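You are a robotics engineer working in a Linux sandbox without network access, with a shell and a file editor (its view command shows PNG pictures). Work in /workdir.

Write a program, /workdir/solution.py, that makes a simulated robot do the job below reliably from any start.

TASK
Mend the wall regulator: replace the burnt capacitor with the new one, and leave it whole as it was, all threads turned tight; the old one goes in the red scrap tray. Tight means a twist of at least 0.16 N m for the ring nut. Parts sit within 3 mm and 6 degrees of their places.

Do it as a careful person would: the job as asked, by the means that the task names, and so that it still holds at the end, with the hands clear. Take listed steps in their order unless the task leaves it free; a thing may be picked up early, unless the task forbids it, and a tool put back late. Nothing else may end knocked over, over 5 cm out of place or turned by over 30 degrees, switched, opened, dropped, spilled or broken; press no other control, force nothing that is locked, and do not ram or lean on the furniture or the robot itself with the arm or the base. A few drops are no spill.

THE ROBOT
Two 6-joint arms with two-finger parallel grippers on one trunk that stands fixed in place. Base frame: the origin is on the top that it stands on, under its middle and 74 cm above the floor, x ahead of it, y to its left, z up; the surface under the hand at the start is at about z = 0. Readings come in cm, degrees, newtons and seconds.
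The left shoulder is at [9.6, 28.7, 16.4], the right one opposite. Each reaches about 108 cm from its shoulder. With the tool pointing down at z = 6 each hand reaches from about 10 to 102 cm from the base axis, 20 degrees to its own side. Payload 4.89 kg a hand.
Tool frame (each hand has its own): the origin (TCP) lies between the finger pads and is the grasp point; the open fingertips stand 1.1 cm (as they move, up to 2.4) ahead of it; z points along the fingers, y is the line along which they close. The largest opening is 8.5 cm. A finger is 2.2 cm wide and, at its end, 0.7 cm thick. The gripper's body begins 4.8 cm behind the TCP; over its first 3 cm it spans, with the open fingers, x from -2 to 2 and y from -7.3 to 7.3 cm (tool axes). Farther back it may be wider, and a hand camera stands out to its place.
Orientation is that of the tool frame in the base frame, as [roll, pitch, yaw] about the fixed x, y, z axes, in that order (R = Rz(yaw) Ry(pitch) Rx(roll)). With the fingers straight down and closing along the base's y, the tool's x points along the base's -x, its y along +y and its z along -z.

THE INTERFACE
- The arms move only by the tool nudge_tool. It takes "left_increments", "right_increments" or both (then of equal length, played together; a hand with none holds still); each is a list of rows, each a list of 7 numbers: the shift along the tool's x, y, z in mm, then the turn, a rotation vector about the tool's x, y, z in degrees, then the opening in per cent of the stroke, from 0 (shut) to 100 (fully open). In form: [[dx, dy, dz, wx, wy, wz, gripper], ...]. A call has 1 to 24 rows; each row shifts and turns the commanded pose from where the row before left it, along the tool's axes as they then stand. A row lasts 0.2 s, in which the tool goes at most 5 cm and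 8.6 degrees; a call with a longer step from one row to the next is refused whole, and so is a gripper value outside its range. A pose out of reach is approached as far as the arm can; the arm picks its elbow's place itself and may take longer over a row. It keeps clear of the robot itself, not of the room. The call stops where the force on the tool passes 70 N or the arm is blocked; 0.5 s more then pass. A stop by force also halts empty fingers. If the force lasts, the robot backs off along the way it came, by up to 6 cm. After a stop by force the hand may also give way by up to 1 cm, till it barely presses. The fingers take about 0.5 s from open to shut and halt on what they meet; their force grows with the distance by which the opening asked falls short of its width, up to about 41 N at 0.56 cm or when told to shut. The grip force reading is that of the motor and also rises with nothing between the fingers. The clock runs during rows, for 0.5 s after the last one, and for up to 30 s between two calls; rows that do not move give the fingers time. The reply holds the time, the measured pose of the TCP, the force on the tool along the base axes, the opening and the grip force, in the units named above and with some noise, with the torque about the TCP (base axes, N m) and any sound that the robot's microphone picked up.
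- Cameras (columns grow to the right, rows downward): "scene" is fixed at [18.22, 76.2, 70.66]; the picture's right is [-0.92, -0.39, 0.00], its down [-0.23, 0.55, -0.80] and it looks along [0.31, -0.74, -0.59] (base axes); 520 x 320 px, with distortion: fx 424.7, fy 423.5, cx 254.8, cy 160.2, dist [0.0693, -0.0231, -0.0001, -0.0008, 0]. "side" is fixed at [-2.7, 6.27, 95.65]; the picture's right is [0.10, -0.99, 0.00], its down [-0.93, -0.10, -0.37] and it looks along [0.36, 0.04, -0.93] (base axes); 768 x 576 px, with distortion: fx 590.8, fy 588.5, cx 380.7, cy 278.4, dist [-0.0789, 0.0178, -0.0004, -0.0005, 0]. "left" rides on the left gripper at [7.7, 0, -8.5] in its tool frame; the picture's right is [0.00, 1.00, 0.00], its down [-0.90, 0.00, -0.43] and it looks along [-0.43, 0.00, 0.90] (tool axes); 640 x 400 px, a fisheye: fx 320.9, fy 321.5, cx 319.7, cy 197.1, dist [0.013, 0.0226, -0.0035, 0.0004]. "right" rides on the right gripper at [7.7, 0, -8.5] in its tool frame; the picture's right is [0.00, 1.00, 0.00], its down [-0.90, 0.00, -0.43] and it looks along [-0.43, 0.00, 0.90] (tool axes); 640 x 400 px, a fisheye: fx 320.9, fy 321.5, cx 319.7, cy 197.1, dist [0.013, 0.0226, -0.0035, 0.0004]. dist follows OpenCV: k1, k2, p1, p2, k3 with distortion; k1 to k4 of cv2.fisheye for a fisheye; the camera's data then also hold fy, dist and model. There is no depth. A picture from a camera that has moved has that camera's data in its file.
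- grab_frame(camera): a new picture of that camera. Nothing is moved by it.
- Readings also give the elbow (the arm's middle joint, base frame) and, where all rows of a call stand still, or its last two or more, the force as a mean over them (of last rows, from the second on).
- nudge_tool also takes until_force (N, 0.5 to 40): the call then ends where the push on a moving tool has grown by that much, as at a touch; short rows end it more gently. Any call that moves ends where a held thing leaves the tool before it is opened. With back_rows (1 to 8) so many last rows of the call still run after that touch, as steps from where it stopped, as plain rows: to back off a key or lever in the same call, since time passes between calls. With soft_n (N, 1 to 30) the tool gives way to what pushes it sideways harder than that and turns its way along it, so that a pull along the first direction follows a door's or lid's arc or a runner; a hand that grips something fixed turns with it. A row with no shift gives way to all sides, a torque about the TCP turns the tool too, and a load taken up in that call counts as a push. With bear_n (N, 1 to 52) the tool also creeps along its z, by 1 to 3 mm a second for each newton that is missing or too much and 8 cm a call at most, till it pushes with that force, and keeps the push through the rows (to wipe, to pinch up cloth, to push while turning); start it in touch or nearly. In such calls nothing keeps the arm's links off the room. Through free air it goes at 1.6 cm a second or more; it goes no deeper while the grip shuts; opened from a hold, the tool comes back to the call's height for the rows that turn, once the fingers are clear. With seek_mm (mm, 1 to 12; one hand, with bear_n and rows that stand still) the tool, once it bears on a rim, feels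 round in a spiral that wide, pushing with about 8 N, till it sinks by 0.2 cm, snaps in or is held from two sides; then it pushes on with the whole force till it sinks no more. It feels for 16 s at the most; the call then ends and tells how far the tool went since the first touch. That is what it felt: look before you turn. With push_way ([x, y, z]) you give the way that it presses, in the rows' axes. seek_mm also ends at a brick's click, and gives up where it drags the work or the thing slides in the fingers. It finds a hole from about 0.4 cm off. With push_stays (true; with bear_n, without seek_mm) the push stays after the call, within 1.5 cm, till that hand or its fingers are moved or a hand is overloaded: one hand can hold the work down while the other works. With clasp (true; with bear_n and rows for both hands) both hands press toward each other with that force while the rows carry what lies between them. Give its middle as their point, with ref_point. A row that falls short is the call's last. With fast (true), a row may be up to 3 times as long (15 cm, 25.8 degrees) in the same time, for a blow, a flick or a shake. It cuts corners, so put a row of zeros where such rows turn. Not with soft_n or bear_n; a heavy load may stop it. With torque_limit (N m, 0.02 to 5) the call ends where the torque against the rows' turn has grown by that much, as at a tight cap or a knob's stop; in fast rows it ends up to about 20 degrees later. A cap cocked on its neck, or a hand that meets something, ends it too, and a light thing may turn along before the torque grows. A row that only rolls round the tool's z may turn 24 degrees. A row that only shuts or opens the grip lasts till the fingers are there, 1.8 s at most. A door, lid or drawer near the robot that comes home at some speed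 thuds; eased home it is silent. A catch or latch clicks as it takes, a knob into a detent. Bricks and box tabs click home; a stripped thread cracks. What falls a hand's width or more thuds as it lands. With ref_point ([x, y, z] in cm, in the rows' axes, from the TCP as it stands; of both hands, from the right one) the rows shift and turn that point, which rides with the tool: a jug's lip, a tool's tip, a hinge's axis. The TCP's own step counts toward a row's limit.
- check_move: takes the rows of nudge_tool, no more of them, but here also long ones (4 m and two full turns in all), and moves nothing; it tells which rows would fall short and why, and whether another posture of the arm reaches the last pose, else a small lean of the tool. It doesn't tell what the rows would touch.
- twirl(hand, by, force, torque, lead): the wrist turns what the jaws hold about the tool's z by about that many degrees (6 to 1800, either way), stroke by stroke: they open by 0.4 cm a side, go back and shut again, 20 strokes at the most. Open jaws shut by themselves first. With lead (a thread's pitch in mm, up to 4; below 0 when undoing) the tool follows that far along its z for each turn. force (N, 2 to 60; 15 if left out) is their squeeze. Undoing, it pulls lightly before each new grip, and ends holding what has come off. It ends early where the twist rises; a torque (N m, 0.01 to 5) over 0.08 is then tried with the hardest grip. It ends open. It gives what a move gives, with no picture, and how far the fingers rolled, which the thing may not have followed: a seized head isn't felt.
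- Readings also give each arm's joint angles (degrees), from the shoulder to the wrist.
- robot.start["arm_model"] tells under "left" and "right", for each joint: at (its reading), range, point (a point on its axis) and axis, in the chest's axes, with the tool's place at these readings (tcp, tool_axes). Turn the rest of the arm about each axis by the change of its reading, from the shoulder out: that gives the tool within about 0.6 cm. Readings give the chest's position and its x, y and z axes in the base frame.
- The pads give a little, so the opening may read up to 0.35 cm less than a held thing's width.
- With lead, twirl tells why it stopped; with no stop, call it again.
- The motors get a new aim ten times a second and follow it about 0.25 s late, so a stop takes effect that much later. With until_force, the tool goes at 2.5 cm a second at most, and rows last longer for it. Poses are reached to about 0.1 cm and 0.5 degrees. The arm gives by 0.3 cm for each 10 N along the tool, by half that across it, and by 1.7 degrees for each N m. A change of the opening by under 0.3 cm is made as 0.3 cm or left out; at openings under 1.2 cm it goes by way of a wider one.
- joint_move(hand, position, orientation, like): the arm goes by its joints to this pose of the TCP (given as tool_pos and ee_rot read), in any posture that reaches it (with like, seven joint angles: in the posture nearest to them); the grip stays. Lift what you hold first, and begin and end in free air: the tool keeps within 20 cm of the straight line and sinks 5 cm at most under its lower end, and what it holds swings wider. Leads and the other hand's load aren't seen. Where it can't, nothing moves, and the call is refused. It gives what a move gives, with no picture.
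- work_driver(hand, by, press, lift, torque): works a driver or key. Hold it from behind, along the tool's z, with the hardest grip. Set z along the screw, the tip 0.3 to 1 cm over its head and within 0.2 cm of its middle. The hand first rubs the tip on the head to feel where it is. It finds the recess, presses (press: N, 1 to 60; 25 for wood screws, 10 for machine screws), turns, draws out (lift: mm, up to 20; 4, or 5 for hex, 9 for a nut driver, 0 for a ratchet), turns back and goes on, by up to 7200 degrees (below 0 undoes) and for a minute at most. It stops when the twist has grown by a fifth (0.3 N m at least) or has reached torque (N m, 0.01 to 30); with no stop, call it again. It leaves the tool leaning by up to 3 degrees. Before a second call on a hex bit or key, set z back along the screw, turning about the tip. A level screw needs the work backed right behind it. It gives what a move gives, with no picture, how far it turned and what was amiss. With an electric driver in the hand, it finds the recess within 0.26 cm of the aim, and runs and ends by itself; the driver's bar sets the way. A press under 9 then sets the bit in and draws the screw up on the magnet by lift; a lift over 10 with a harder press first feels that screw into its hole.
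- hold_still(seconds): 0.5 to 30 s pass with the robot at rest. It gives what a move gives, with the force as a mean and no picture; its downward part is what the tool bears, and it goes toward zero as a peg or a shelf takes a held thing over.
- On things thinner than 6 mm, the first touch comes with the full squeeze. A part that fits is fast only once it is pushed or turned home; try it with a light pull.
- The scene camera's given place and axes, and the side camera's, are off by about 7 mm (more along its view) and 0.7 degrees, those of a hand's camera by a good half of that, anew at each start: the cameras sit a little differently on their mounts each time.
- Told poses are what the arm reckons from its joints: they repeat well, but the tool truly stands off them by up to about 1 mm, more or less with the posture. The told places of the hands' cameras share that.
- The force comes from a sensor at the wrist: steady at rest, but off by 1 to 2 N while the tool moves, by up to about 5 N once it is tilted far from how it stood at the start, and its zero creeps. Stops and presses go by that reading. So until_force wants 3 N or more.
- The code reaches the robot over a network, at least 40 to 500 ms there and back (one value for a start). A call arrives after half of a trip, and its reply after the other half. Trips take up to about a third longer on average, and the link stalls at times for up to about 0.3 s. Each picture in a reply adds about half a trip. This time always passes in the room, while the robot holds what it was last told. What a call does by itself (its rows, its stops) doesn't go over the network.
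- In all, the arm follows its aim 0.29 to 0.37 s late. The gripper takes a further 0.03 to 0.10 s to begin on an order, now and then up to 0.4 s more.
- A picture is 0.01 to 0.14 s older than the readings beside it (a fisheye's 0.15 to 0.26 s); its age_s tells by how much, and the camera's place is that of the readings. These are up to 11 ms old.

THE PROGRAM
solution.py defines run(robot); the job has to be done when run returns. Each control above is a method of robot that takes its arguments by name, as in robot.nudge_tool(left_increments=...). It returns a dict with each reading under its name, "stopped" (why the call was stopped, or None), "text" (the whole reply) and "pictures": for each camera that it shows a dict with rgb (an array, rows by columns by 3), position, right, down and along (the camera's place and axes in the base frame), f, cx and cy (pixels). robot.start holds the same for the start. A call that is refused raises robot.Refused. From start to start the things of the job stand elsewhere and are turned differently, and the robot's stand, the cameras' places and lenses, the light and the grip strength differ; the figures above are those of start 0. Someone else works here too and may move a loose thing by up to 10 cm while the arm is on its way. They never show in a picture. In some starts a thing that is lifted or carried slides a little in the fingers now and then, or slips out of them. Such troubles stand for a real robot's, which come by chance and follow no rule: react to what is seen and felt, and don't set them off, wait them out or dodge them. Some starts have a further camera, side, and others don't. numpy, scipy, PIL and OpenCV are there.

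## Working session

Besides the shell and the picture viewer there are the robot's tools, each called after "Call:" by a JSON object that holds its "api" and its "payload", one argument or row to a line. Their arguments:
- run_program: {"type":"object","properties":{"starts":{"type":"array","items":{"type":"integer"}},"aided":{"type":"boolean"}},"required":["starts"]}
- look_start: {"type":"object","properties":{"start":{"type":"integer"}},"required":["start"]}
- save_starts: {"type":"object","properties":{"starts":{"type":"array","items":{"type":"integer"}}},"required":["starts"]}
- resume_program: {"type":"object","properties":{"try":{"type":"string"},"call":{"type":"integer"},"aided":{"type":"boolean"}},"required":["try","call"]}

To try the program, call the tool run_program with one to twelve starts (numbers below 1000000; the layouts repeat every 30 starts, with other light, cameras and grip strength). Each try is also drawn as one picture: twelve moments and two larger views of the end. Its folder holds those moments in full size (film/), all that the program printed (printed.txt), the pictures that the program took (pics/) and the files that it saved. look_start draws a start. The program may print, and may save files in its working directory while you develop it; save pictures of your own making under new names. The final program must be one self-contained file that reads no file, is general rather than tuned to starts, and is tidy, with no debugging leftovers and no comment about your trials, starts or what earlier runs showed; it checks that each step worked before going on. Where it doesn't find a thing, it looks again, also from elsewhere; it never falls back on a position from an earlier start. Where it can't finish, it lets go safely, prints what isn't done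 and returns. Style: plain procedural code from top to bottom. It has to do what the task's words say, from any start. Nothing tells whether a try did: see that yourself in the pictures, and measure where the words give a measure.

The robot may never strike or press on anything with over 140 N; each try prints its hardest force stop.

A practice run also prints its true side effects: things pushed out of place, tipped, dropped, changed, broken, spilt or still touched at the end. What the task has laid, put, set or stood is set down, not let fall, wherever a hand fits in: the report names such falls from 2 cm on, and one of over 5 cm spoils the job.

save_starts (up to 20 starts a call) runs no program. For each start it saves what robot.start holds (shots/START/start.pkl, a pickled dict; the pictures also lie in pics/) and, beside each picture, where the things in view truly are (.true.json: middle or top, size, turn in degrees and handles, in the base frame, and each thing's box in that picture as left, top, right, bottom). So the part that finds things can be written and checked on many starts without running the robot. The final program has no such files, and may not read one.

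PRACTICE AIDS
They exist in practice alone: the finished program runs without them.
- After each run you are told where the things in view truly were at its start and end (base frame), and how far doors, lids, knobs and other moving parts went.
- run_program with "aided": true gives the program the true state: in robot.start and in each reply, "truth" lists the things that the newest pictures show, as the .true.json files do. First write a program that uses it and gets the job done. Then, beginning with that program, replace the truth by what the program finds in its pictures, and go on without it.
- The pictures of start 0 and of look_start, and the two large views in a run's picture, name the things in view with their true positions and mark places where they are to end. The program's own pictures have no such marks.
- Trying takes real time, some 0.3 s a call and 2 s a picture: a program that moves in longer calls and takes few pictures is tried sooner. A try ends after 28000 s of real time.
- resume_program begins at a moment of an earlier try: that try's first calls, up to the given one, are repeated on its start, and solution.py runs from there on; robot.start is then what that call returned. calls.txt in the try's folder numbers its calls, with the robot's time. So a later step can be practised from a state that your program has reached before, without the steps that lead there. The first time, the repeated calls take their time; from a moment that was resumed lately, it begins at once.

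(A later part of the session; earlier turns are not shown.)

```bash
cd /workdir && ls && wc -l src/* && cat src/a_head.py
```

```text
crop.py
dry.py
exp.py
kin.py
kinfit.py
lay.py
lg.sh
lib0.py
m.py
mont.py
mont2.py
pics
runs
shots
solution.py
src
start0
summ.py
tv.py
v
vv.py
zz.py
  453 src/a_head.py
  293 src/b_vision.py
  180 src/c_plan.py
  480 src/d_steps.py
   18 src/h_log.py
   33 src/h_truth.py
   33 src/x_probe.py
 1490 total
"""Mend the wall regulator: exchange its burnt capacitor and leave it whole.

Lengths are in cm and angles in degrees, in the robot's base frame.
A thing's place is (x, y, z of its underside, yaw); the regulator's yaw points from its middle
to its shaft. A hand's pose is (x, y, z, yaw, tilt): the hand's camera lies towards the yaw,
the fingers close across it, and the tilt leans the hand's body over to the camera's side.
"""
from itertools import islice, product

import cv2
import numpy as np
from scipy import ndimage, optimize
from scipy.spatial.transform import Rotation

UP = np.array([0.0, 0.0, 1.0])
SIDE = {"left": 1, "right": -1}
OTHER = {"left": "right", "right": "left"}
REST = {hand: np.array([46.0, 28.6 * side, 46, 180, 0]) for hand, side in SIDE.items()}
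OVERVIEW = {"left": np.array([31.0, 20, 35, 180, -25]), "right": np.array([31.0, -10, 35, 180, -25])}
HOVER = 10.5      # at this height of the TCP the fingers clear everything that lies on the bench
STROKE = 8.53     # the jaws' full opening

SIZE = {"regulator": (11.1, 5.9, 3.5), "cover": (11.1, 5.9, 3.1), "tray": (11.0, 9.0, 2.5),
        "knob": (3.0, 3.0, 1.6), "nut": (2.6, 2.6, 0.9),
        "new capacitor": (1.6, 3.0, 2.2), "burnt capacitor": (1.6, 3.0, 2.2)}
# The sizes of parts that lie on a side; a quarter turn about the second axis stands them on a face again.
TOPPLED = {"knob": [(1.6, 3.0, 3.0)], "nut": [(0.9, 2.6, 2.6)],
           "new capacitor": [(2.2, 3.0, 1.6), (2.2, 1.6, 3.0)], "burnt capacitor": [(2.2, 3.0, 1.6), (2.2, 1.6, 3.0)]}
# Where a part sits in the regulator: how far along it from its middle, and how high.
SEAT = {"knob": (2.2, 4.6), "nut": (2.2, 3.5), "cover": (0.0, 0.4),
        "new capacitor": (-2.2, 0.8), "burnt capacitor": (-2.2, 0.8)}
# How far above a thing's underside the fingertips end when they hold it.
TIP_HEIGHT = {"regulator": 1.5, "cover": 1.5, "knob": 0.3, "nut": 0.25,
              "new capacitor": 1.1, "burnt capacitor": 1.1}
COLOUR = {"regulator": "pale", "cover": "pale", "tray": "red", "knob": "dark", "nut": "pale",
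          "new capacitor": "yellow", "burnt capacitor": "yellow"}
LIT_FROM_ABOVE = ("pale", "yellow")     # of things in these colours only the top face is traced
# Spots on the new capacitor's top that its print leaves blank, while it covers the opposite ones.
PRINT_BLANKS = ((-0.21, 0.4), (-0.21, 0.55), (0.17, 1.03), (-0.1, 0.2), (0.2, 0.2))
MOUNT_STIFFNESS = np.array([3, 3, 3, 6, 6, 6])
NUT_BORE = 1.1
SHAFT_TOP = 5.6
THREAD_LENGTH = 0.9
THREAD_PITCH = 0.15
SWING = 84        # the hand rolls this far to either side in one stroke on the nut
TIGHT = 0.27      # N m on the ring nut
ROLL_TILTS = range(-55, 36, 15)     # the hand leans through these to turn a part over

CELL = 0.5        # the bench map's cell
CORNER = np.array([-4.0, -50.0])
GRID = CORNER + CELL * np.stack(np.mgrid[0:140, 0:210], axis=-1)

job = {}          # the robot, its last reading, the bench map, the hands' roles, the regulator's own place
places = {}       # where each loose thing lies
fitted = set()    # the parts that are in the regulator now
fallen = set()    # the things that got away and have not been put right yet
lying = {}        # the present size of each part that is not upright
aims = {}         # the TCP and the tool axes that each hand was last told
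jaws = {}         # the opening that each hand was last told
held = {}         # the thing that each hand carries
mounts = {}       # corrections to the hand cameras' told places


class Mishap(Exception):
    """A step did not work; it can be tried again."""


# ---------------------------------------------------------------- geometry

def wrap(angle, period=360):
    return (angle + period / 2) % period - period / 2


def turned(points, yaw):
    """Points turned about the vertical."""
    cos, sin = np.cos(np.radians(yaw)), np.sin(np.radians(yaw))
    points = np.array(points, float)
    points[..., :2] = points[..., :2] @ np.array([[cos, sin], [-sin, cos]])
    return points


def along(place, distance, height):
    """The place that lies so far along a thing from its middle, at this height."""
    return np.array([*(place[:2] + turned([distance, 0], place[3])), height, place[3]])


def seat_of(part):
    return along(places["regulator"], *SEAT[part])


def at_height(pose, height):
    return np.array([pose[0], pose[1], height, *pose[3:]])


def size_of(name):
    return lying.get(name, SIZE[name])


def is_near(place, other):
    return np.linalg.norm(place[:2] - other[:2]) < 2 and abs(wrap(place[3] - other[3])) < 10


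def gap_to(name, points):
    """How far points of the bench are from a thing's footprint."""
    local = turned(np.asarray(points)[..., :2] - places[name][:2], -places[name][3])
    return np.linalg.norm(np.maximum(np.abs(local) - np.array(size_of(name)[:2]) / 2, 0), axis=-1)


def top_of(name):
    if name == "regulator":
        return SEAT["knob"][1] + SIZE["knob"][2] if "knob" in fitted else SHAFT_TOP
    return places[name][2] + size_of(name)[2]


def cells(points):
    """Index into the bench map for these points."""
    index = np.rint((np.asarray(points)[..., :2] - CORNER) / CELL).astype(int)
    index = np.clip(index, 0, np.array(GRID.shape[:2]) - 1)
    return index[..., 0], index[..., 1]


def room_without(name):
    """Map of the distance to the nearest thing on the bench other than this one."""
    room = ndimage.distance_transform_edt(job["bare"]) * CELL
    for other in places:
        if other != name:
            room = np.minimum(room, gap_to(other, GRID))
    return room


def tool_axes(pose):
    cos, sin = np.cos(np.radians(pose[3:5])), np.sin(np.radians(pose[3:5]))
    return np.array([[cos[0] * cos[1], sin[0], -cos[0] * sin[1]],
                     [sin[0] * cos[1], -cos[0], -sin[0] * sin[1]],
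                     [-sin[1], 0, -cos[1]]])


def tip_reach(width):
    """How far the fingertips stand ahead of the TCP at this opening."""
    return np.interp(width, [2.6, 3.0, 5.9, STROKE], [2.4, 2.37, 1.93, 1.1])


def grasp_width(name, turn):
    return size_of(name)[1 if turn % 180 == 0 else 0]


def grasp_pose(name, place, turn, tilt):
    """The pose that holds a thing at this place, the hand turned against it and tilted so."""
    pose = np.array([0.0, 0.0, 0.0, place[3] + turn, tilt])
    lean = np.radians(abs(tilt))
    tips = size_of(name)[2] / 4 if name in lying else TIP_HEIGHT[name]
    if name == "regulator" and "nut" not in fitted:
        tips = 0.2
    pads = max(tips + 0.6, 0.2 + 0.6 * np.cos(lean) + 1.1 * np.sin(lean))
    pose[:3] = place[:3] + pads * UP - (tip_reach(grasp_width(name, turn)) - 0.6) * tool_axes(pose)[:, 2]
    return pose


def steadying_pose(place, part):
    """The pose that pinches the regulator from its far end while the other hand works on a part."""
    return np.array([*along(place, 1.2 if part == "knob" else -3.6, 2.7)[:3], place[3] + 180, 38])


# ---------------------------------------------------------------- the arms' shape and their ways

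# Balls that cover a hand, in its tool axes: fingers, knuckles, camera, palm and the last link.
HAND_BALLS = np.array([[0, 3.5, 0, 1.8], [0, -3.5, 0, 1.8], [0, 4.5, -6, 2.8], [0, -4.5, -6, 2.8],
                       [7.7, 0, -8.5, 2.5], [0, 0, -8.5, 3.8], [0, 0, -13, 4.0], [0, 0, -18.5, 4.0],
                       [0, 0, -24.2, 4.5]])
CAMERA_BALL = 4
MAST_BALLS = np.array([[0, 0, 1, 6.5], [0, 0, 6, 6.5]] + [[0, 0, z, 2.8] for z in range(12, 70, 3)])


def arm_heading(hand, pose):
    """The direction of the arm's plane, and the distance from its foot to its wrist."""
    reach = (pose[:3] - 24.2 * tool_axes(pose)[:, 2])[:2] - [6, 42 * SIDE[hand]]
    span = np.hypot(*reach)
    return np.degrees(np.arctan2(reach[1], reach[0]) + SIDE[hand] * np.arcsin(min(1, 13.4 / span))), span


def arm_shape(hand, pose):
    """Balls (x, y, z, radius) over the arm from its fingers to its foot, and how far its joints can still go."""
    axes = tool_axes(pose)
    heading, span = arm_heading(hand, pose)
    ahead, across = turned([[1, 0, 0], [0, 1, 0]], heading)
    inward = -SIDE[hand] * across
    balls = np.column_stack([pose[:3] + HAND_BALLS[:, :3] @ axes.T, HAND_BALLS[:, 3]])
    back = np.cross(across, axes[:, 2])
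    back /= np.linalg.norm(back)
    wrist = balls[-1, :3] + 10 * back
    forearm = wrist - 12.7 * inward
    hip = np.array([6, 42 * SIDE[hand], 16.4])
    out, rise = (forearm - hip) @ ahead, forearm[2] - hip[2]
    length = np.hypot(out, rise)
    slope = np.arctan2(rise, out) + np.arccos(np.clip((42.5 ** 2 + length ** 2 - 39.2 ** 2) / (85 * length), -1, 1))
    upper = 42.5 * (np.cos(slope) * ahead + np.sin(slope) * UP)
    links = [[*wrist, 4.5]]
    links += [[*(forearm + share * (hip + upper - forearm)), 4.5] for share in (0, 0.2, 0.4, 0.6, 0.8, 1)]
    links += [[*(hip + 13.8 * inward + share * upper), radius]
              for share, radius in ((1, 6.5), (0.8, 6), (0.6, 6), (0.4, 7), (0.2, 8.5), (0, 9.5))]
    links += [[*hip, 9.5], [*(hip - 12 * UP), 9.5]]
    roll = np.degrees(np.arccos(np.clip(back @ axes[:, 0], -1, 1)))
    return np.vstack([balls, links]), min(span - 18, length - 15.8, 79 - length, (168 - roll) / 3)


def gaps(balls, others):
    return np.linalg.norm(balls[:, None, :3] - others[:, :3], axis=2) - balls[:, 3:] - others[:, 3]


def clearance(hand, pose, partner, hands_meet=False):
    """The least room that the arm has to its limits, the robot, the other arm's balls and tall things."""
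    balls, slack = arm_shape(hand, pose)
    between = gaps(balls[:-2], partner)
    if hands_meet:
        between[:8, :8] = np.inf
    front = balls[:13]
    layer = np.clip(np.rint(front[:, 2]).astype(int), 0, job["tall"].shape[2] - 1)
    tall = job["tall"][(*cells(front), layer)] - front[:, 3] - 1.2
    return min(slack, between.min(), tall.min(), 62 - front[:, 0].max(),
               gaps(balls[:7], balls[-5:]).min(), gaps(balls[:-3], MAST_BALLS).min())


def headroom(pose, name):
    """The least room between the hand's body and the things other than this one."""
    balls = pose[:3] + HAND_BALLS[2:, :3] @ tool_axes(pose).T
    return min((np.hypot(gap_to(other, balls), np.maximum(balls[:, 2] - top_of(other), 0)) - HAND_BALLS[2:, 3]).min()
               for other in places if other != name)


def partner_of(hand):
    """The other arm's balls: where it steadies the regulator, else at rest."""
    other = OTHER[hand]
    return arm_shape(other, pose_of(other) if job["steadying"] == other else REST[other])[0]


def unwound(hand, pose):
    """The pose with its yaw counted from the last joint's stop, so that turning never crosses the stop."""
    heading = arm_heading(hand, pose)[0]
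    return np.array([*pose[:3], heading + (pose[3] - heading) % 360, pose[4]])


def subdivide(corners, step, turn=8):
    """Poses along straight legs, at most so far and so many degrees apart."""
    poses = []
    for start, end in zip(corners, corners[1:]):
        count = np.ceil(max(np.linalg.norm(end[:3] - start[:3]) / step, np.linalg.norm(end[3:] - start[3:]) / turn))
        poses += [start + (end - start) * share for share in np.arange(1, count + 1) / max(count, 1)]
    return poses


def route(hand, start, goal, floor):
    """Corners of the clearest simple way that keeps the TCP above the floor, and its clearance."""
    partner = arm_shape(OTHER[hand], pose_of(OTHER[hand]))[0]
    start, goal = unwound(hand, start), unwound(hand, goal)
    first, last = at_height(start, max(start[2], floor)), at_height(goal, max(goal[2], floor))
    top = max(first[2], last[2])
    ways = [[first, last], [at_height(first, top), at_height(last, top)]]
    for height in (min(first[2], last[2]), top, max(top, 35)):
        for x, y in ((first[0], first[1]), (last[0], last[1]), (24, 0), (20, 8), (20, -8), (32, 12), (32, -12)):
            middle = [np.array([x, y, height, *pose[3:]]) for pose in (first, last)]
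            ways.append([first, at_height(first, max(first[2], height)), *middle,
                         at_height(last, max(last[2], height)), last])
    best, lowest_cost = None, np.inf
    for way in ways:
        way, least, cost = [start, *way, goal], np.inf, 0.0
        for pose in subdivide(way, 3, 15):
            room = clearance(hand, pose, partner)
            least, cost = min(least, room), cost + max(0.0, 0.2 - room) ** 2
            if cost >= lowest_cost:
                break
        else:
            best, lowest_cost = (way, least), cost - 0.02
    return best


# ---------------------------------------------------------------- moving

def reading(hand, name):
    return job["reading"][f"{hand}_{name}"]


def measured(hand):
    axes = Rotation.from_euler("xyz", reading(hand, "ee_rot"), degrees=True).as_matrix()
    return np.array(reading(hand, "tool_pos"), float), axes


def pose_of(hand):
    tcp, axes = measured(hand)
    angles = np.degrees([np.arctan2(axes[0, 1], -axes[1, 1]), np.arctan2(-axes[2, 0], -axes[2, 2])])
    return unwound(hand, np.array([*tcp, *angles]))


def row(hand, shift=(0, 0, 0), turn=(0, 0, 0)):
    return [float(value) for value in (*np.multiply(shift, 10), *turn, min(100, 100 * jaws[hand] / STROKE))]


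def rows_through(hand, poses):
    tcp, axes = aims[hand]
    rows = []
    for pose in poses:
        turn = Rotation.from_matrix(axes.T @ tool_axes(pose)).as_rotvec(degrees=True)
        rows.append(row(hand, axes.T @ (pose[:3] - tcp), turn))
        tcp, axes = pose[:3], tool_axes(pose)
    return rows


def within_reach(hand, corners):
    """Whether the robot itself finds every leg of this way possible."""
    rows = rows_through(hand, subdivide(corners, 100, 90))
    return len(rows) <= 24 and "fall short" not in job["robot"].check_move(**{hand + "_increments": rows})["text"]


def follow_aim(hand, rows, cut_short):
    """Keep track of the commanded pose, which the arm follows only to within its joints' friction."""
    tcp, axes = aims[hand]
    for step in np.array(rows):
        tcp, axes = tcp + axes @ step[:3] / 10, axes @ Rotation.from_rotvec(step[3:6], degrees=True).as_matrix()
    real_tcp, real_axes = measured(hand)
    lag, twist = real_tcp - tcp, Rotation.from_matrix(axes.T @ real_axes).as_rotvec(degrees=True)
    if cut_short or np.linalg.norm(lag) > 0.3 or np.linalg.norm(twist) > 2:
        share = 1
    else:
        share = 0.3 if np.linalg.norm(tcp - aims[hand][0]) > 2 else 0
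    aims[hand] = tcp + share * lag, axes @ Rotation.from_rotvec(share * twist, degrees=True).as_matrix()


def nudge(hand, rows, **options):
    """Play rows. Returns the reply; a lost load or an unforeseen stop is a mishap."""
    reply = job["reading"]
    for batch in (rows[first:first + 24] for first in range(0, len(rows), 24)):
        reply = job["reading"] = job["robot"].nudge_tool(**{hand + "_increments": batch}, **options)
        follow_aim(hand, batch, reply["stopped"] or "bear_n" in options)
        job["snapped"] |= "heard: snap" in reply["text"]
        if hand in held and ("left the tool" in reply["text"] or reading(hand, "gripper_width") < 1):
            name = held.pop(hand)
            places[name] = np.array([*pose_of(hand)[:2], 0, pose_of(hand)[3] - job["grasp"][0]])
            fallen.add(name)
            raise Mishap(f"the {name} slipped out of the {hand} hand")
        if "out of reach" in reply["text"] or (reply["stopped"] and not options):
            raise Mishap(f"the {hand} hand fell short: {reply['stopped'] or 'out of reach'}")
        if reply["stopped"]:
            break
    return reply


def glide(hand, corners, step=4.5, settle=0, **options):
    poses = subdivide([pose_of(hand)] + [unwound(hand, corner) for corner in corners], step)
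    return nudge(hand, rows_through(hand, poses) + [row(hand)] * settle, **options)


def feel_down(hand, goal, gentle=0.0):
    """Go to the goal, its last stretch more slowly; stop and return True at a touch."""
    above = at_height(goal, min(goal[2] + gentle, max(pose_of(hand)[2], goal[2])))
    poses = subdivide([pose_of(hand), unwound(hand, above)], 1.0, 4)
    poses += subdivide([unwound(hand, above), unwound(hand, goal)], 0.2)
    return bool(nudge(hand, rows_through(hand, poses), until_force=5)["stopped"])


def set_jaws(hand, width):
    jaws[hand] = min(width, STROKE)
    nudge(hand, [row(hand)])
    return reading(hand, "gripper_width")


def rest(hand):
    if np.linalg.norm(pose_of(hand)[:3] - REST[hand][:3]) > 1:
        glide(hand, route(hand, pose_of(hand), REST[hand], HOVER)[0][1:])


def make_way_for(hand):
    if job["steadying"] != OTHER[hand]:
        rest(OTHER[hand])


def travel(hand, goal, settle=0):
    """Move the empty hand over everything to a pose in free air."""
    make_way_for(hand)
    way, room = route(hand, pose_of(hand), goal, HOVER)
    if room < -2:
        raise Mishap(f"there is no clear way for the {hand} hand")
    glide(hand, way[1:], settle=settle)


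def close_on(hand, pose, width, what, spare=1.6):
    """Bring the open fingers down round something of this width and shut them on it."""
    jaws[hand] = min(width + spare, STROKE)
    travel(hand, at_height(pose, max(HOVER, pose[2] + 2)))
    if feel_down(hand, pose) and pose_of(hand)[2] > pose[2] + 0.3:
        raise Mishap(f"the fingers met something above the {what}")
    if abs(set_jaws(hand, 0) - width) > 0.35:
        raise Mishap(f"the fingers did not close on the {what}")


def let_go(hand, spare=1.6):
    """Open the fingers a little and draw them straight up."""
    held.pop(hand, None)
    if jaws[hand] == 0:
        set_jaws(hand, reading(hand, "gripper_width") + spare)
    if job["steadying"] == hand:
        job["steadying"] = None
    if pose_of(hand)[2] < HOVER - 0.5:
        glide(hand, [at_height(pose_of(hand), HOVER)], step=2)


def lift_off(hand, name, grasp):
    """Note that a thing is in the hand now."""
    held[hand], job["grasp"] = name, grasp
    job["source"] = places.pop(name, None)
    fitted.discard(name)


def put_back(hand):
    """Let go of a thing that has not left its place."""
    name = held[hand]
    if job["source"] is None or (name in SEAT and np.linalg.norm((job["source"] - seat_of(name))[:2]) < 0.4):
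        fitted.add(name)
    else:
        places[name] = job["source"]
    let_go(hand, spare=1.0)


def carry(hand, goal):
    """Carry the held thing to just above the goal, no higher than the things on the way ask for."""
    name = held[hand]
    flat = grasp_pose(name, np.zeros(4), *job["grasp"])[2]
    start = pose_of(hand)
    way = route(hand, at_height(start, flat + 1), at_height(goal, flat + 1), flat + 1)[0]
    poses = np.array([way[0]] + subdivide(way, 1.5))
    radius = max(np.hypot(*size_of(name)[:2]) / 2, grasp_width(name, job["grasp"][0]) / 2 + 1.5)
    floor = np.full(len(poses), flat + 0.8)
    for other in places:
        over = gap_to(other, poses) < radius + 2.5 + abs(goal[4]) / 15
        floor[over] = np.maximum(floor[over], flat + top_of(other) + 0.8)
    poses[:, 2] = np.maximum(poses[:, 2], floor)
    poses[0, 2], poses[-1, 2] = max(poses[0, 2], start[2] + 0.8), max(poses[-1, 2], goal[2] + 0.8)
    glide(hand, [at_height(start, poses[0, 2])], step=1.5, until_force=12)
    if pose_of(hand)[2] < poses[0, 2] - 0.5:
        glide(hand, [start])
        put_back(hand)
        raise Mishap(f"the {name} does not come free")
    glide(hand, poses[1:], step=2)


def set_down(hand, place):
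    """Carry the held thing to a place, lower it till it stands, and let go."""
    name = held[hand]
    goal = grasp_pose(name, place, *job["grasp"])
    carry(hand, goal)
    if not feel_down(hand, at_height(goal, goal[2] - 0.5), gentle=1.2):
        feel_down(hand, at_height(goal, goal[2] - 1.5), gentle=1.0)
    places[name] = np.array(place, float)
    let_go(hand)
```

```bash
cd /workdir && cat src/b_vision.py
```

```text
# ---------------------------------------------------------------- seeing

def ramp(values, low, high):
    return np.clip((values - low) / (high - low), 0, 1)


def read_colours(rgb):
    """For each kind of colour: how much of it a pixel has, and a picture that is high inside its edges."""
    rgb = cv2.GaussianBlur(rgb.astype(np.float32), (0, 0), 0.8) + 4
    pixels = rgb[::4, ::4].reshape(-1, 3)
    pixels = pixels[pixels[:, 2] >= np.percentile(pixels[:, 2], 30)]
    blueness = pixels[:, 2] / pixels[:, 0]
    shades = rgb / np.median(pixels[blueness >= np.percentile(blueness, 40)], axis=0)
    red, green, blue = cv2.split(shades)
    bench = ramp(shades.max(2) / shades.min(2), 1.42, 1.25) * ramp(blue, 0.4, 0.55)
    yellow = ramp(np.minimum(red, green) / blue, 1.45, 1.75) * ramp(red, 0.6, 0.9)
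    scarlet = ramp(red / green, 1.9, 2.5)
    pale = ramp(red / blue, 1.15, 1.35) * ramp(red, 0.85, 1.15) * (1 - yellow) * (1 - scarlet)
    return {"bench": (bench, bench),
            "pale": (pale, red),
            "dark": (ramp(blue, 0.72, 0.55) * ramp(red, 1.15, 0.95) * (1 - scarlet), -blue),
            "board": ((1 - bench) * (1 - pale) * (1 - scarlet), -blue),
            "yellow": (yellow * ramp(red + green, 1.2, 2.6), (red + green) / 2),
            "red": (scarlet, red - green)}


def take_view(hand):
    picture = job["robot"].grab_frame(camera=hand)["pictures"][hand]
    return {"hand": hand, "picture": picture, **read_colours(picture["rgb"])}


def camera_of(view):
    """The place and the axes of the camera that took a view, with the correction of its mount."""
    picture, mount = view["picture"], mounts.get(view["hand"], np.zeros(6))
    axes = np.column_stack([picture["right"], picture["down"], picture["along"]])
    return picture["position"] + axes @ mount[:3], axes @ Rotation.from_rotvec(mount[3:], degrees=True).as_matrix()


def pixels_of(view, points):
    picture = view["picture"]
    position, axes = camera_of(view)
    local = (points - position) @ axes
    radius = np.hypot(local[..., :1], local[..., 1:2]) + 1e-9
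    angle = np.arctan2(radius, local[..., 2:])
    bent = angle * np.polyval([*picture["dist"][::-1], 1], np.minimum(angle, 1.3) ** 2)
    return local[..., :2] * bent / radius * [picture["f"], picture["fy"]] + [picture["cx"], picture["cy"]]


def pixels_on(view, place, points, scale=1.0):
    """Where points show that are given in the axes of a thing at this place."""
    return pixels_of(view, place[:3] + turned(np.multiply(points, [scale, scale, 1]), place[3]))


def sample(image, pixels, outside=np.nan):
    return ndimage.map_coordinates(image, [pixels[..., 1], pixels[..., 0]], order=1, cval=outside)


def plan_of(view, colour, points, height):
    """How much of a colour shows over these points of the bench, at a height."""
    points = np.concatenate([points, np.full((*points.shape[:-1], 1), height)], axis=-1)
    return sample(view[colour][0], pixels_of(view, points), 0.0)


def share_of(view, colour, place, points):
    return sample(view[colour][0], pixels_on(view, place, points), 0.0).mean()


def rim_of(size):
    """Points round a footprint, and the outward direction at each. A square size stands for a disc."""
    if size[0] == size[1]:
        outward = np.array([turned([1, 0, 0], angle) for angle in range(0, 360, 8)])
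        return outward * size[0] / 2, outward
    points, outward = [], []
    for yaw in range(0, 360, 90):
        depth, length = size[:2] if yaw % 180 == 0 else size[1::-1]
        shares = np.linspace(-0.42, 0.42, int(6 + 2 * length))
        points += [turned([depth / 2, share * length, 0], yaw) for share in shares]
        outward += [turned([1, 0, 0], yaw)] * len(shares)
    return np.array(points), np.array(outward)


def trace_edges(view, colour, size, place, scale, reach):
    """Look for a thing's outline within reach of where it should be.

    Returns the outline's points on the thing, the pixels where their edges are, and the edges' normals."""
    rim, outward = rim_of(size)
    towards_camera = turned(camera_of(view)[0] - place[:3], -place[3])
    side_shows = np.sum(outward * (towards_camera - rim), axis=1) > 0
    rim[:, 2] = size[2] if colour in LIT_FROM_ABOVE else np.where(side_shows, 0, size[2])
    pixels = pixels_on(view, place, rim, scale)
    tangents = pixels_on(view, place, rim + 0.01 * turned(outward, 90), scale) - pixels
    per_cm = 100 * np.median(np.linalg.norm(tangents, axis=1))
    normals = tangents[:, ::-1] * [-1, 1] / np.linalg.norm(tangents, axis=1, keepdims=True)
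    steps = np.linspace(-1, 1, 41) * max(2.5, reach * per_cm)
    probes = pixels[:, None] + steps[:, None] * normals[:, None]
    fall = np.nan_to_num(sample(view[colour][1], probes - normals[:, None])
                         - sample(view[colour][1], probes + normals[:, None]))
    best = np.argmax(fall * np.exp(-(steps / steps[-1]) ** 2), axis=1)
    steepest = fall[np.arange(len(best)), best]
    peak = np.maximum(fall - 0.7 * steepest[:, None], 0) * (np.abs(steps - steps[best, None]) < 2.5)
    sharp = steepest > 0.06
    offsets = peak[sharp] @ steps / peak[sharp].sum(axis=1)
    return rim[sharp], pixels[sharp] + offsets[:, None] * normals[sharp], normals[sharp]


def edge_errors(view, edges, place, scale=1.0):
    rim, found, normals = edges
    return np.sum((pixels_on(view, place, rim, scale) - found) * normals, axis=1)


def fit_outline(view, colour, size, place):
    """Fit a thing's outline to a view. Returns its place, its scale and the share of the outline that was seen."""
    def placed(values):
        return np.array([values[0], values[1], place[2], values[2]])

    def errors(values):
        drift = 30 * (values[3] - 1), 0.01 * (values[2] - place[3])
        return [*edge_errors(view, edges, placed(values), values[3]), *drift]

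    values = np.array([place[0], place[1], place[3], 1.0])
    for reach in (0.35 + size[0] / 20, 0.3, 0.12):
        edges = trace_edges(view, colour, size, placed(values), values[3], reach)
        if len(edges[0]) < 12:
            return place, 1.0, 0.0
        values = optimize.least_squares(errors, values, loss="cauchy", f_scale=1 + 4 * reach, x_scale=[1, 1, 20, 0.3]).x
    support = np.sum(np.abs(errors(values)[:-2]) < 1.3) / len(rim_of(size)[0])
    return placed(values), values[3], support


def likely_places(view, colour, size, level, allowed):
    """Rough places (x, y, yaw) where a patch of this colour and size stands out from what lies round it."""
    fine = CORNER + CELL / 2 * np.stack(np.mgrid[0:2 * GRID.shape[0], 0:2 * GRID.shape[1]], axis=-1)
    plan = plan_of(view, colour, fine, level + size[2])
    if colour not in LIT_FROM_ABOVE:
        plan = np.minimum(plan, plan_of(view, colour, fine, level))
    if colour == "yellow":
        plan = ndimage.grey_closing(plan, 5)
    half = int((max(size[:2]) * 0.6 + 1.5) * 2 / CELL)
    offsets = np.stack(np.mgrid[-half:half + 1, -half:half + 1], axis=-1) * CELL / 2
    yaws = [0] if size[0] == size[1] else range(0, 180, 10)
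    scores = []
    for yaw in yaws:
        beyond = np.max(np.abs(turned(offsets, -yaw)) - np.array(size[:2]) / 2, axis=-1)
        if size[0] == size[1]:
            beyond = np.linalg.norm(offsets, axis=-1) - size[0] / 2
        inner, outer = beyond < -0.05, (beyond > 0.2) & (beyond < 1.0)
        scores.append(cv2.filter2D(plan, -1, inner / inner.sum() - outer / outer.sum(), borderType=cv2.BORDER_CONSTANT))
    score = np.max(scores, axis=0) * allowed[cells(fine)]
    peaks = np.argwhere((score > 0.25) & (score == ndimage.maximum_filter(score, int(half / 2) + 3)))
    return [(*fine[i, j], yaws[np.argmax([layer[i, j] for layer in scores])])
            for i, j in sorted(peaks, key=lambda peak: -score[tuple(peak)])[:10]]


def looks_of(name):
    """The colour by which a thing is known, and the sizes that it may show."""
    if name == "regulator" and "cover" not in fitted:
        return "board", [(*SIZE[name][:2], SEAT["cover"][1])]
    return COLOUR[name], [SIZE[name]] + (TOPPLED.get(name, []) if name in fallen or name in lying else [])


def floors_for(name):
    """The heights at which a thing may lie, each with a map of where."""
    floors = {0: GRID[..., 0] > 2}
    if name in TOPPLED:
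        for other, height in (("tray", 0.4), ("cover", 3.1), ("regulator", 3.5 if "cover" in fitted else 0.8)):
            if other in places:
                floors[height] = gap_to(other, GRID) == 0
                floors[0] &= ~floors[height]
        for other in places:
            if other != name and other in TOPPLED:
                floors = {height: where & (gap_to(other, GRID) > 0.3) for height, where in floors.items()}
    elif name == "cover" and name in fallen:
        floors[1.2] = gap_to("regulator", GRID) < 3
    return floors


def pointer_yaw(view, place):
    """The yaw of the knob at this place, opposite to its white line, or None if no line shows."""
    angles = np.arange(360)
    spoke = [[radius, 0, SIZE["knob"][2]] for radius in (0.6, 0.8, 1.0, 1.2)]
    spokes = np.array([turned(spoke, angle) for angle in angles])
    light = sample(view["pale"][1], pixels_on(view, place, spokes), 0.0).mean(axis=1)
    if light.max() < np.median(light) + 0.3:
        return None
    weights = np.maximum(light - (light.max() + np.median(light)) / 2, 0)
    return wrap(place[3] + 180 + np.degrees(np.angle(weights @ np.exp(1j * np.radians(angles)))))


def print_yaw(view, place):
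    """The yaw of the new capacitor at this place, told by its print, or None if no print shows."""
    def light(spots):
        return sample(view["yellow"][1], pixels_on(view, place, [(*spot, SIZE["new capacitor"][2]) for spot in spots]), 0.0)

    middle, margins = (light([(u, v) for u in sides for v in np.linspace(-1.1, 1.1, 23)]).mean()
                       for sides in ((-0.15, 0, 0.15), (-0.5, 0.5)))
    if middle > 0.95 * margins:
        return None
    return wrap(place[3] + 180 * (light(PRINT_BLANKS).sum() < light(-np.array(PRINT_BLANKS)).sum()))


def facing(view, name, place):
    """Which way a thing points, as its knob, pointer or print shows or else as before; None if it is face down."""
    before = places.get(name, place)[3]
    yaw = before + wrap(place[3] - before, 180)
    if name == "regulator" and "knob" in fitted:
        spots = rim_of((1, 1))[0] + [SEAT["knob"][0], 0, SEAT["knob"][1] + 0.8]
        ends = [share_of(view, "dark", np.array([*place[:3], yaw + turn]), spots) for turn in (0, 180)]
        yaw += 180 * (ends[1] > ends[0] + 0.3)
    if name == "knob":
        return pointer_yaw(view, place)
    if name == "new capacitor":
        return print_yaw(view, place)
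    return before if name == "nut" else wrap(yaw)


def is_the_right_capacitor(view, name, place, size):
    clean = share_of(view, "yellow", place, rim_of((0.7, 0.7))[0] + [0, 0, size[2]]) > 0.4
    return clean if name == "new capacitor" else not clean or name in fallen or name in lying


def sightings(view, name):
    """Merit, place and size of everything in a view that looks like this thing."""
    colour, sizes = looks_of(name)
    for size, (level, allowed) in product(sizes, floors_for(name).items()):
        rim, outward = rim_of(size)
        if size == SIZE["nut"]:
            guesses = likely_places(view, "dark", (NUT_BORE, NUT_BORE, 0), level + size[2], allowed)
        else:
            guesses = likely_places(view, colour, size, level, allowed)
        if name in places and allowed[cells(places[name])]:
            guesses.append(places[name][[0, 1, 3]])
        for x, y, yaw in guesses:
            place, scale, support = fit_outline(view, colour, size, np.array([x, y, level, yaw]))
            if support < 0.6 or abs(scale - 1.01) > 0.1 or not allowed[cells(place)]:
                continue
            if level == 0 and share_of(view, "bench", place, rim + 1.2 * outward) < 0.3:
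                continue
            if colour != "yellow" or is_the_right_capacitor(view, name, place, size):
                moved = np.linalg.norm(place[:2] - places.get(name, place)[:2])
                yield support - 2 * abs(scale - 1.01) - moved / 100, place, size


def notice(view, name):
    """Look for a thing in a view and note its place and how it lies. Returns whether it was seen."""
    for merit, place, size in sorted(sightings(view, name), key=lambda sighting: -sighting[0]):
        toppled = size in TOPPLED.get(name, [])
        yaw = None if toppled else facing(view, name, place)
        if yaw is None and (name in fallen or name in lying):
            places[name], lying[name] = place, size
            return True
        if yaw is not None:
            places[name] = np.array([*place[:3], yaw])
            lying.pop(name, None)
            return True
    return False


def fit_mount(views):
    """Find the correction of a camera's mount with which its views of the regulator agree."""
    def errors(values):
        mounts[hand] = values[:6]
        place = np.array([values[6], values[7], 0, values[8]])
        return np.concatenate([edge_errors(view, edges, place) for view, edges in traced] + [MOUNT_STIFFNESS * values[:6]])

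    hand, traced = views[0]["hand"], []
    colour, (size,) = looks_of("regulator")
    for view in views:
        place, scale, support = fit_outline(view, colour, size, places["regulator"])
        if support > 0.7:
            traced.append((view, trace_edges(view, colour, size, place, scale, 0.12)))
    if len(traced) < 3:
        raise Mishap("the regulator was not seen from enough sides")
    fit = optimize.least_squares(errors, [0] * 6 + list(places["regulator"][[0, 1, 3]]), loss="soft_l1")
    mounts[hand] = fit.x[:6]
    if np.median(np.abs(fit.fun)) > 1:
        del mounts[hand]
        raise Mishap("the views of the regulator do not agree")
    places["regulator"] = np.array([fit.x[6], fit.x[7], 0, fit.x[8]])


def map_bench(views):
    """Note where the bench is bare, and keep room over what else stands on it as if that rose steeply."""
    bare = np.max([plan_of(view, "bench", GRID, 0) for view in views], axis=0) > 0.5
    for name in places:
        bare |= gap_to(name, GRID) < 1.5
    blocked = ndimage.grey_opening(ndimage.grey_closing(~bare, 5), 5)
    depth = np.zeros(blocked.shape)
    for i in np.flatnonzero(GRID[:, 0, 0] > 24):
        depth[i] = (depth[i - 1] + CELL) * blocked[i]
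    height = np.minimum(2.8 * ndimage.maximum_filter1d(depth, 5, axis=1), 27)
    job["bare"] = ~blocked
    job["tall"] = ndimage.distance_transform_edt(height[..., None] <= np.arange(40), sampling=(CELL, CELL, 1))
```

```bash
cd /workdir && cat src/c_plan.py
```

```text
# ---------------------------------------------------------------- looking for things

def viewpoints(hand, place, yaw, heights):
    """Poses from which the hand's camera shows a place, the handiest first."""
    partner = partner_of(hand)
    for height in heights:
        for turn in (0, 30, -30, 60, -60, 90, -90, 130, -130, 180):
            for back, aside in ((2.5, 0), (6, 0), (3, 5), (3, -5), (-2, 0)):
                pose = np.array([*(place[:2] - turned([back, aside], yaw + turn)), height, yaw + turn, 0])
                if clearance(hand, pose, partner) > 0.3:
                    yield pose


def view_from(hand, poses):
    """A picture from the first of these poses that the hand can get to, or None."""
    make_way_for(hand)
    jaws[hand] = STROKE
    for _, pose in zip(range(12), poses):
        way, room = route(hand, pose_of(hand), pose, HOVER)
        if room > -0.5 and within_reach(hand, way):
            glide(hand, way[1:], settle=2)
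            return take_view(hand)
    return None


def look(hand, name, yaw):
    """Find a thing from close by. Where it is not seen, look from other sides and from high above."""
    misses, seen = 0, True
    for _ in range(8):
        if not seen and misses % 3 == 2:
            seen = any(notice(view, name) for view in overview())
        aim, height = places[name].copy(), HOVER if seen else 20
        view = view_from(hand, viewpoints(hand, aim, yaw + (0, 100, -100)[misses % 3], (height, height + 6, height + 13)))
        seen = view is not None and notice(view, name)
        if seen and height == HOVER and np.linalg.norm(places[name][:2] - aim[:2]) < 3:
            return view
        misses += not seen
        if misses > 2:
            fallen.add(name)
    raise Mishap(f"the {name} is not to be seen")


def overview():
    """Pictures of the whole bench, one from each hand that is free."""
    views = [view_from(hand, [OVERVIEW[hand]]) for hand in SIDE if job["steadying"] != hand]
    return [view for view in views if view]


def survey():
    """Raise the hands, find the regulator, the new capacitor and the tray, and map the bench."""
    for hand in sorted(SIDE, key=lambda hand: abs(pose_of(hand)[1])):
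        glide(hand, [at_height(pose_of(hand), REST[hand][2]), REST[hand]])
    views = overview()
    wanted = ("regulator", "tray", "new capacitor")
    for x, y in ((24, 5), (36, 5), (26, -16), (30, 22), (None, None)):
        for name in wanted:
            for view in views:
                if name not in places:
                    notice(view, name)
        missing = [name for name in wanted if name not in places]
        if not missing:
            return map_bench(views)
        if x is not None:
            view = view_from("left" if y > 0 else "right", [np.array([x, y, 31.0, 180, -25])])
            views += [view] if view else []
    raise Mishap("not found on the bench: " + ", ".join(missing))


def calibrate(hand):
    """Correct the told place of a hand's camera from pictures of the regulator from several sides."""
    views = [look(hand, "regulator", places["regulator"][3])]
    for turn, height in ((-100, HOVER), (-45, 17), (45, 14), (100, HOVER)):
        place = places["regulator"]
        views.append(view_from(hand, viewpoints(hand, place, place[3] + turn, (height, height + 5))))
    fit_mount([view for view in views if view])


# ---------------------------------------------------------------- choosing places and grasps

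def needs_room(name):
    """Discs (how far along the thing, radius) that a thing and the fingers round it take up."""
    return ((-3, 5.2), (0, 6), (3, 5.2)) if name in ("regulator", "cover") else ((0, 5.5),)


def free_places(name, yaws, near):
    """Places on the bare bench with room for a thing, the nearest first."""
    room = room_without(name)
    points = GRID[::3, ::3].reshape(-1, 2)
    found = []
    for yaw in yaws:
        spare = np.min([room[cells(points + turned([shift, 0], yaw))] - radius for shift, radius in needs_room(name)], 0)
        found += [[x, y, 0, yaw] for x, y in points[(spare > 0) & (points[:, 0] > 10)]]
    found = np.array(found).reshape(-1, 4)
    cost = np.linalg.norm(found[:, :2] - near[:2], axis=1) + np.abs(wrap(found[:, 3] - near[3])) / 20
    return found[np.argsort(cost)]


def fingers_fit(name, pose, width):
    """Whether the open fingers come down clear of all other things."""
    across = tool_axes(pose)[:, 1] * (width / 2 + 1.2)
    middle = pose[:3] + tool_axes(pose)[:, 2] * tip_reach(width)
    tips = np.array([middle + across, middle - across])
    return all(gap_to(other, tips).min() > 1.2 or gap_to(other, middle) == 0 or top_of(other) < middle[2]
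               for other in places if other != name)


def plan_grasp(name, source, targets, hands, tilts=(0,), turns=None):
    """A hand, a grasp (turn, tilt) and the first of the targets to which these can bring a thing."""
    if turns is None:
        length, width, _ = size_of(name)
        turns = range(0, 360, 30 if length == width else 180 if length > STROKE else 90)
    options = []
    for hand in hands:
        partner = partner_of(hand)
        for turn in turns:
            for tilt in tilts:
                pick = grasp_pose(name, source, turn, tilt)
                room = min(headroom(pick, name), *(clearance(hand, pose, partner, True) for pose in (pick, at_height(pick, HOVER))))
                if room < -1.5 or (name not in fitted and not fingers_fit(name, pick, grasp_width(name, turn))):
                    continue
                best = -np.inf
                for rank, target in enumerate(targets[:150]):
                    put = grasp_pose(name, target, turn, tilt)
                    both = min(room, headroom(put, name), *(clearance(hand, pose, partner) for pose in (put, at_height(put, HOVER))))
                    if both > best + 0.3 and both > -1.5:
                        best = both
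                        swing = sum(abs(unwound(hand, a)[3] - unwound(hand, b)[3])
                                    for a, b in ((pose_of(hand), pick), (pick, put)))
                        cost = -3 * min(both, 1.5) + abs(tilt) / 10 + swing / 120 + rank / 50 + hands.index(hand)
                        options.append((cost, hand, (turn, tilt), target, pick, put))
                    if both >= min(room, 1.5):
                        break
    for _, hand, grasp, target, pick, put in sorted(options, key=lambda option: option[0])[:12]:
        make_way_for(hand)
        there = route(hand, pose_of(hand), pick, HOVER)[0]
        onward = route(hand, pick, put, max(pick[2], put[2]) + 1)[0]
        if within_reach(hand, there + onward[1:]):
            return hand, grasp, target
    return None


def site_room(place):
    """The least clearance of both arms over the two-handed work on a regulator at this place."""
    holder = "left" if wrap(place[3]) < 0 else "right"
    worker = OTHER[holder]
    nut = along(place, *SEAT["nut"])
    work = [("knob", grasp_pose("knob", along(place, *SEAT["knob"]), 0, 20))]
    work += [("nut", grasp_pose("nut", nut, turn, 0)) for turn in (0, -84, 84)]
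    least = np.inf
    for part, pose in work:
        hold = steadying_pose(place, part)
        least = min(least, headroom(hold, "regulator") + 1)
        if part == "nut" and abs(wrap(pose[3] - place[3]) - unwound(worker, pose)[3]
                                 + unwound(worker, work[1][1])[3]) > 1:
            return -np.inf
        for height in (0, 9):
            least = min(least, clearance(holder, at_height(hold, hold[2] + height), arm_shape(worker, pose)[0], True),
                        clearance(worker, at_height(pose, pose[2] + height), arm_shape(holder, hold)[0], True))
            if least < 0:
                return least
    return least


def is_work_site(place, spare):
    room = room_without("regulator")
    free = min(room[cells(along(place, shift, 0))] - radius for shift, radius in needs_room("regulator"))
    return free > spare - 2 and site_room(place) > spare


def work_sites():
    """Places where both hands can work on the regulator, the nearest first."""
    good, tight = [], []
    for place in free_places("regulator", [*range(-135, -44, 15), *range(45, 136, 15)], places["regulator"]):
        if 16 < place[0] < 46 and abs(place[1]) < 26 and len(good) < 25:
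            spare = site_room(place)
            if spare > 0.8:
                (good if spare > 2 else tight).append(place)
    return good + tight
```

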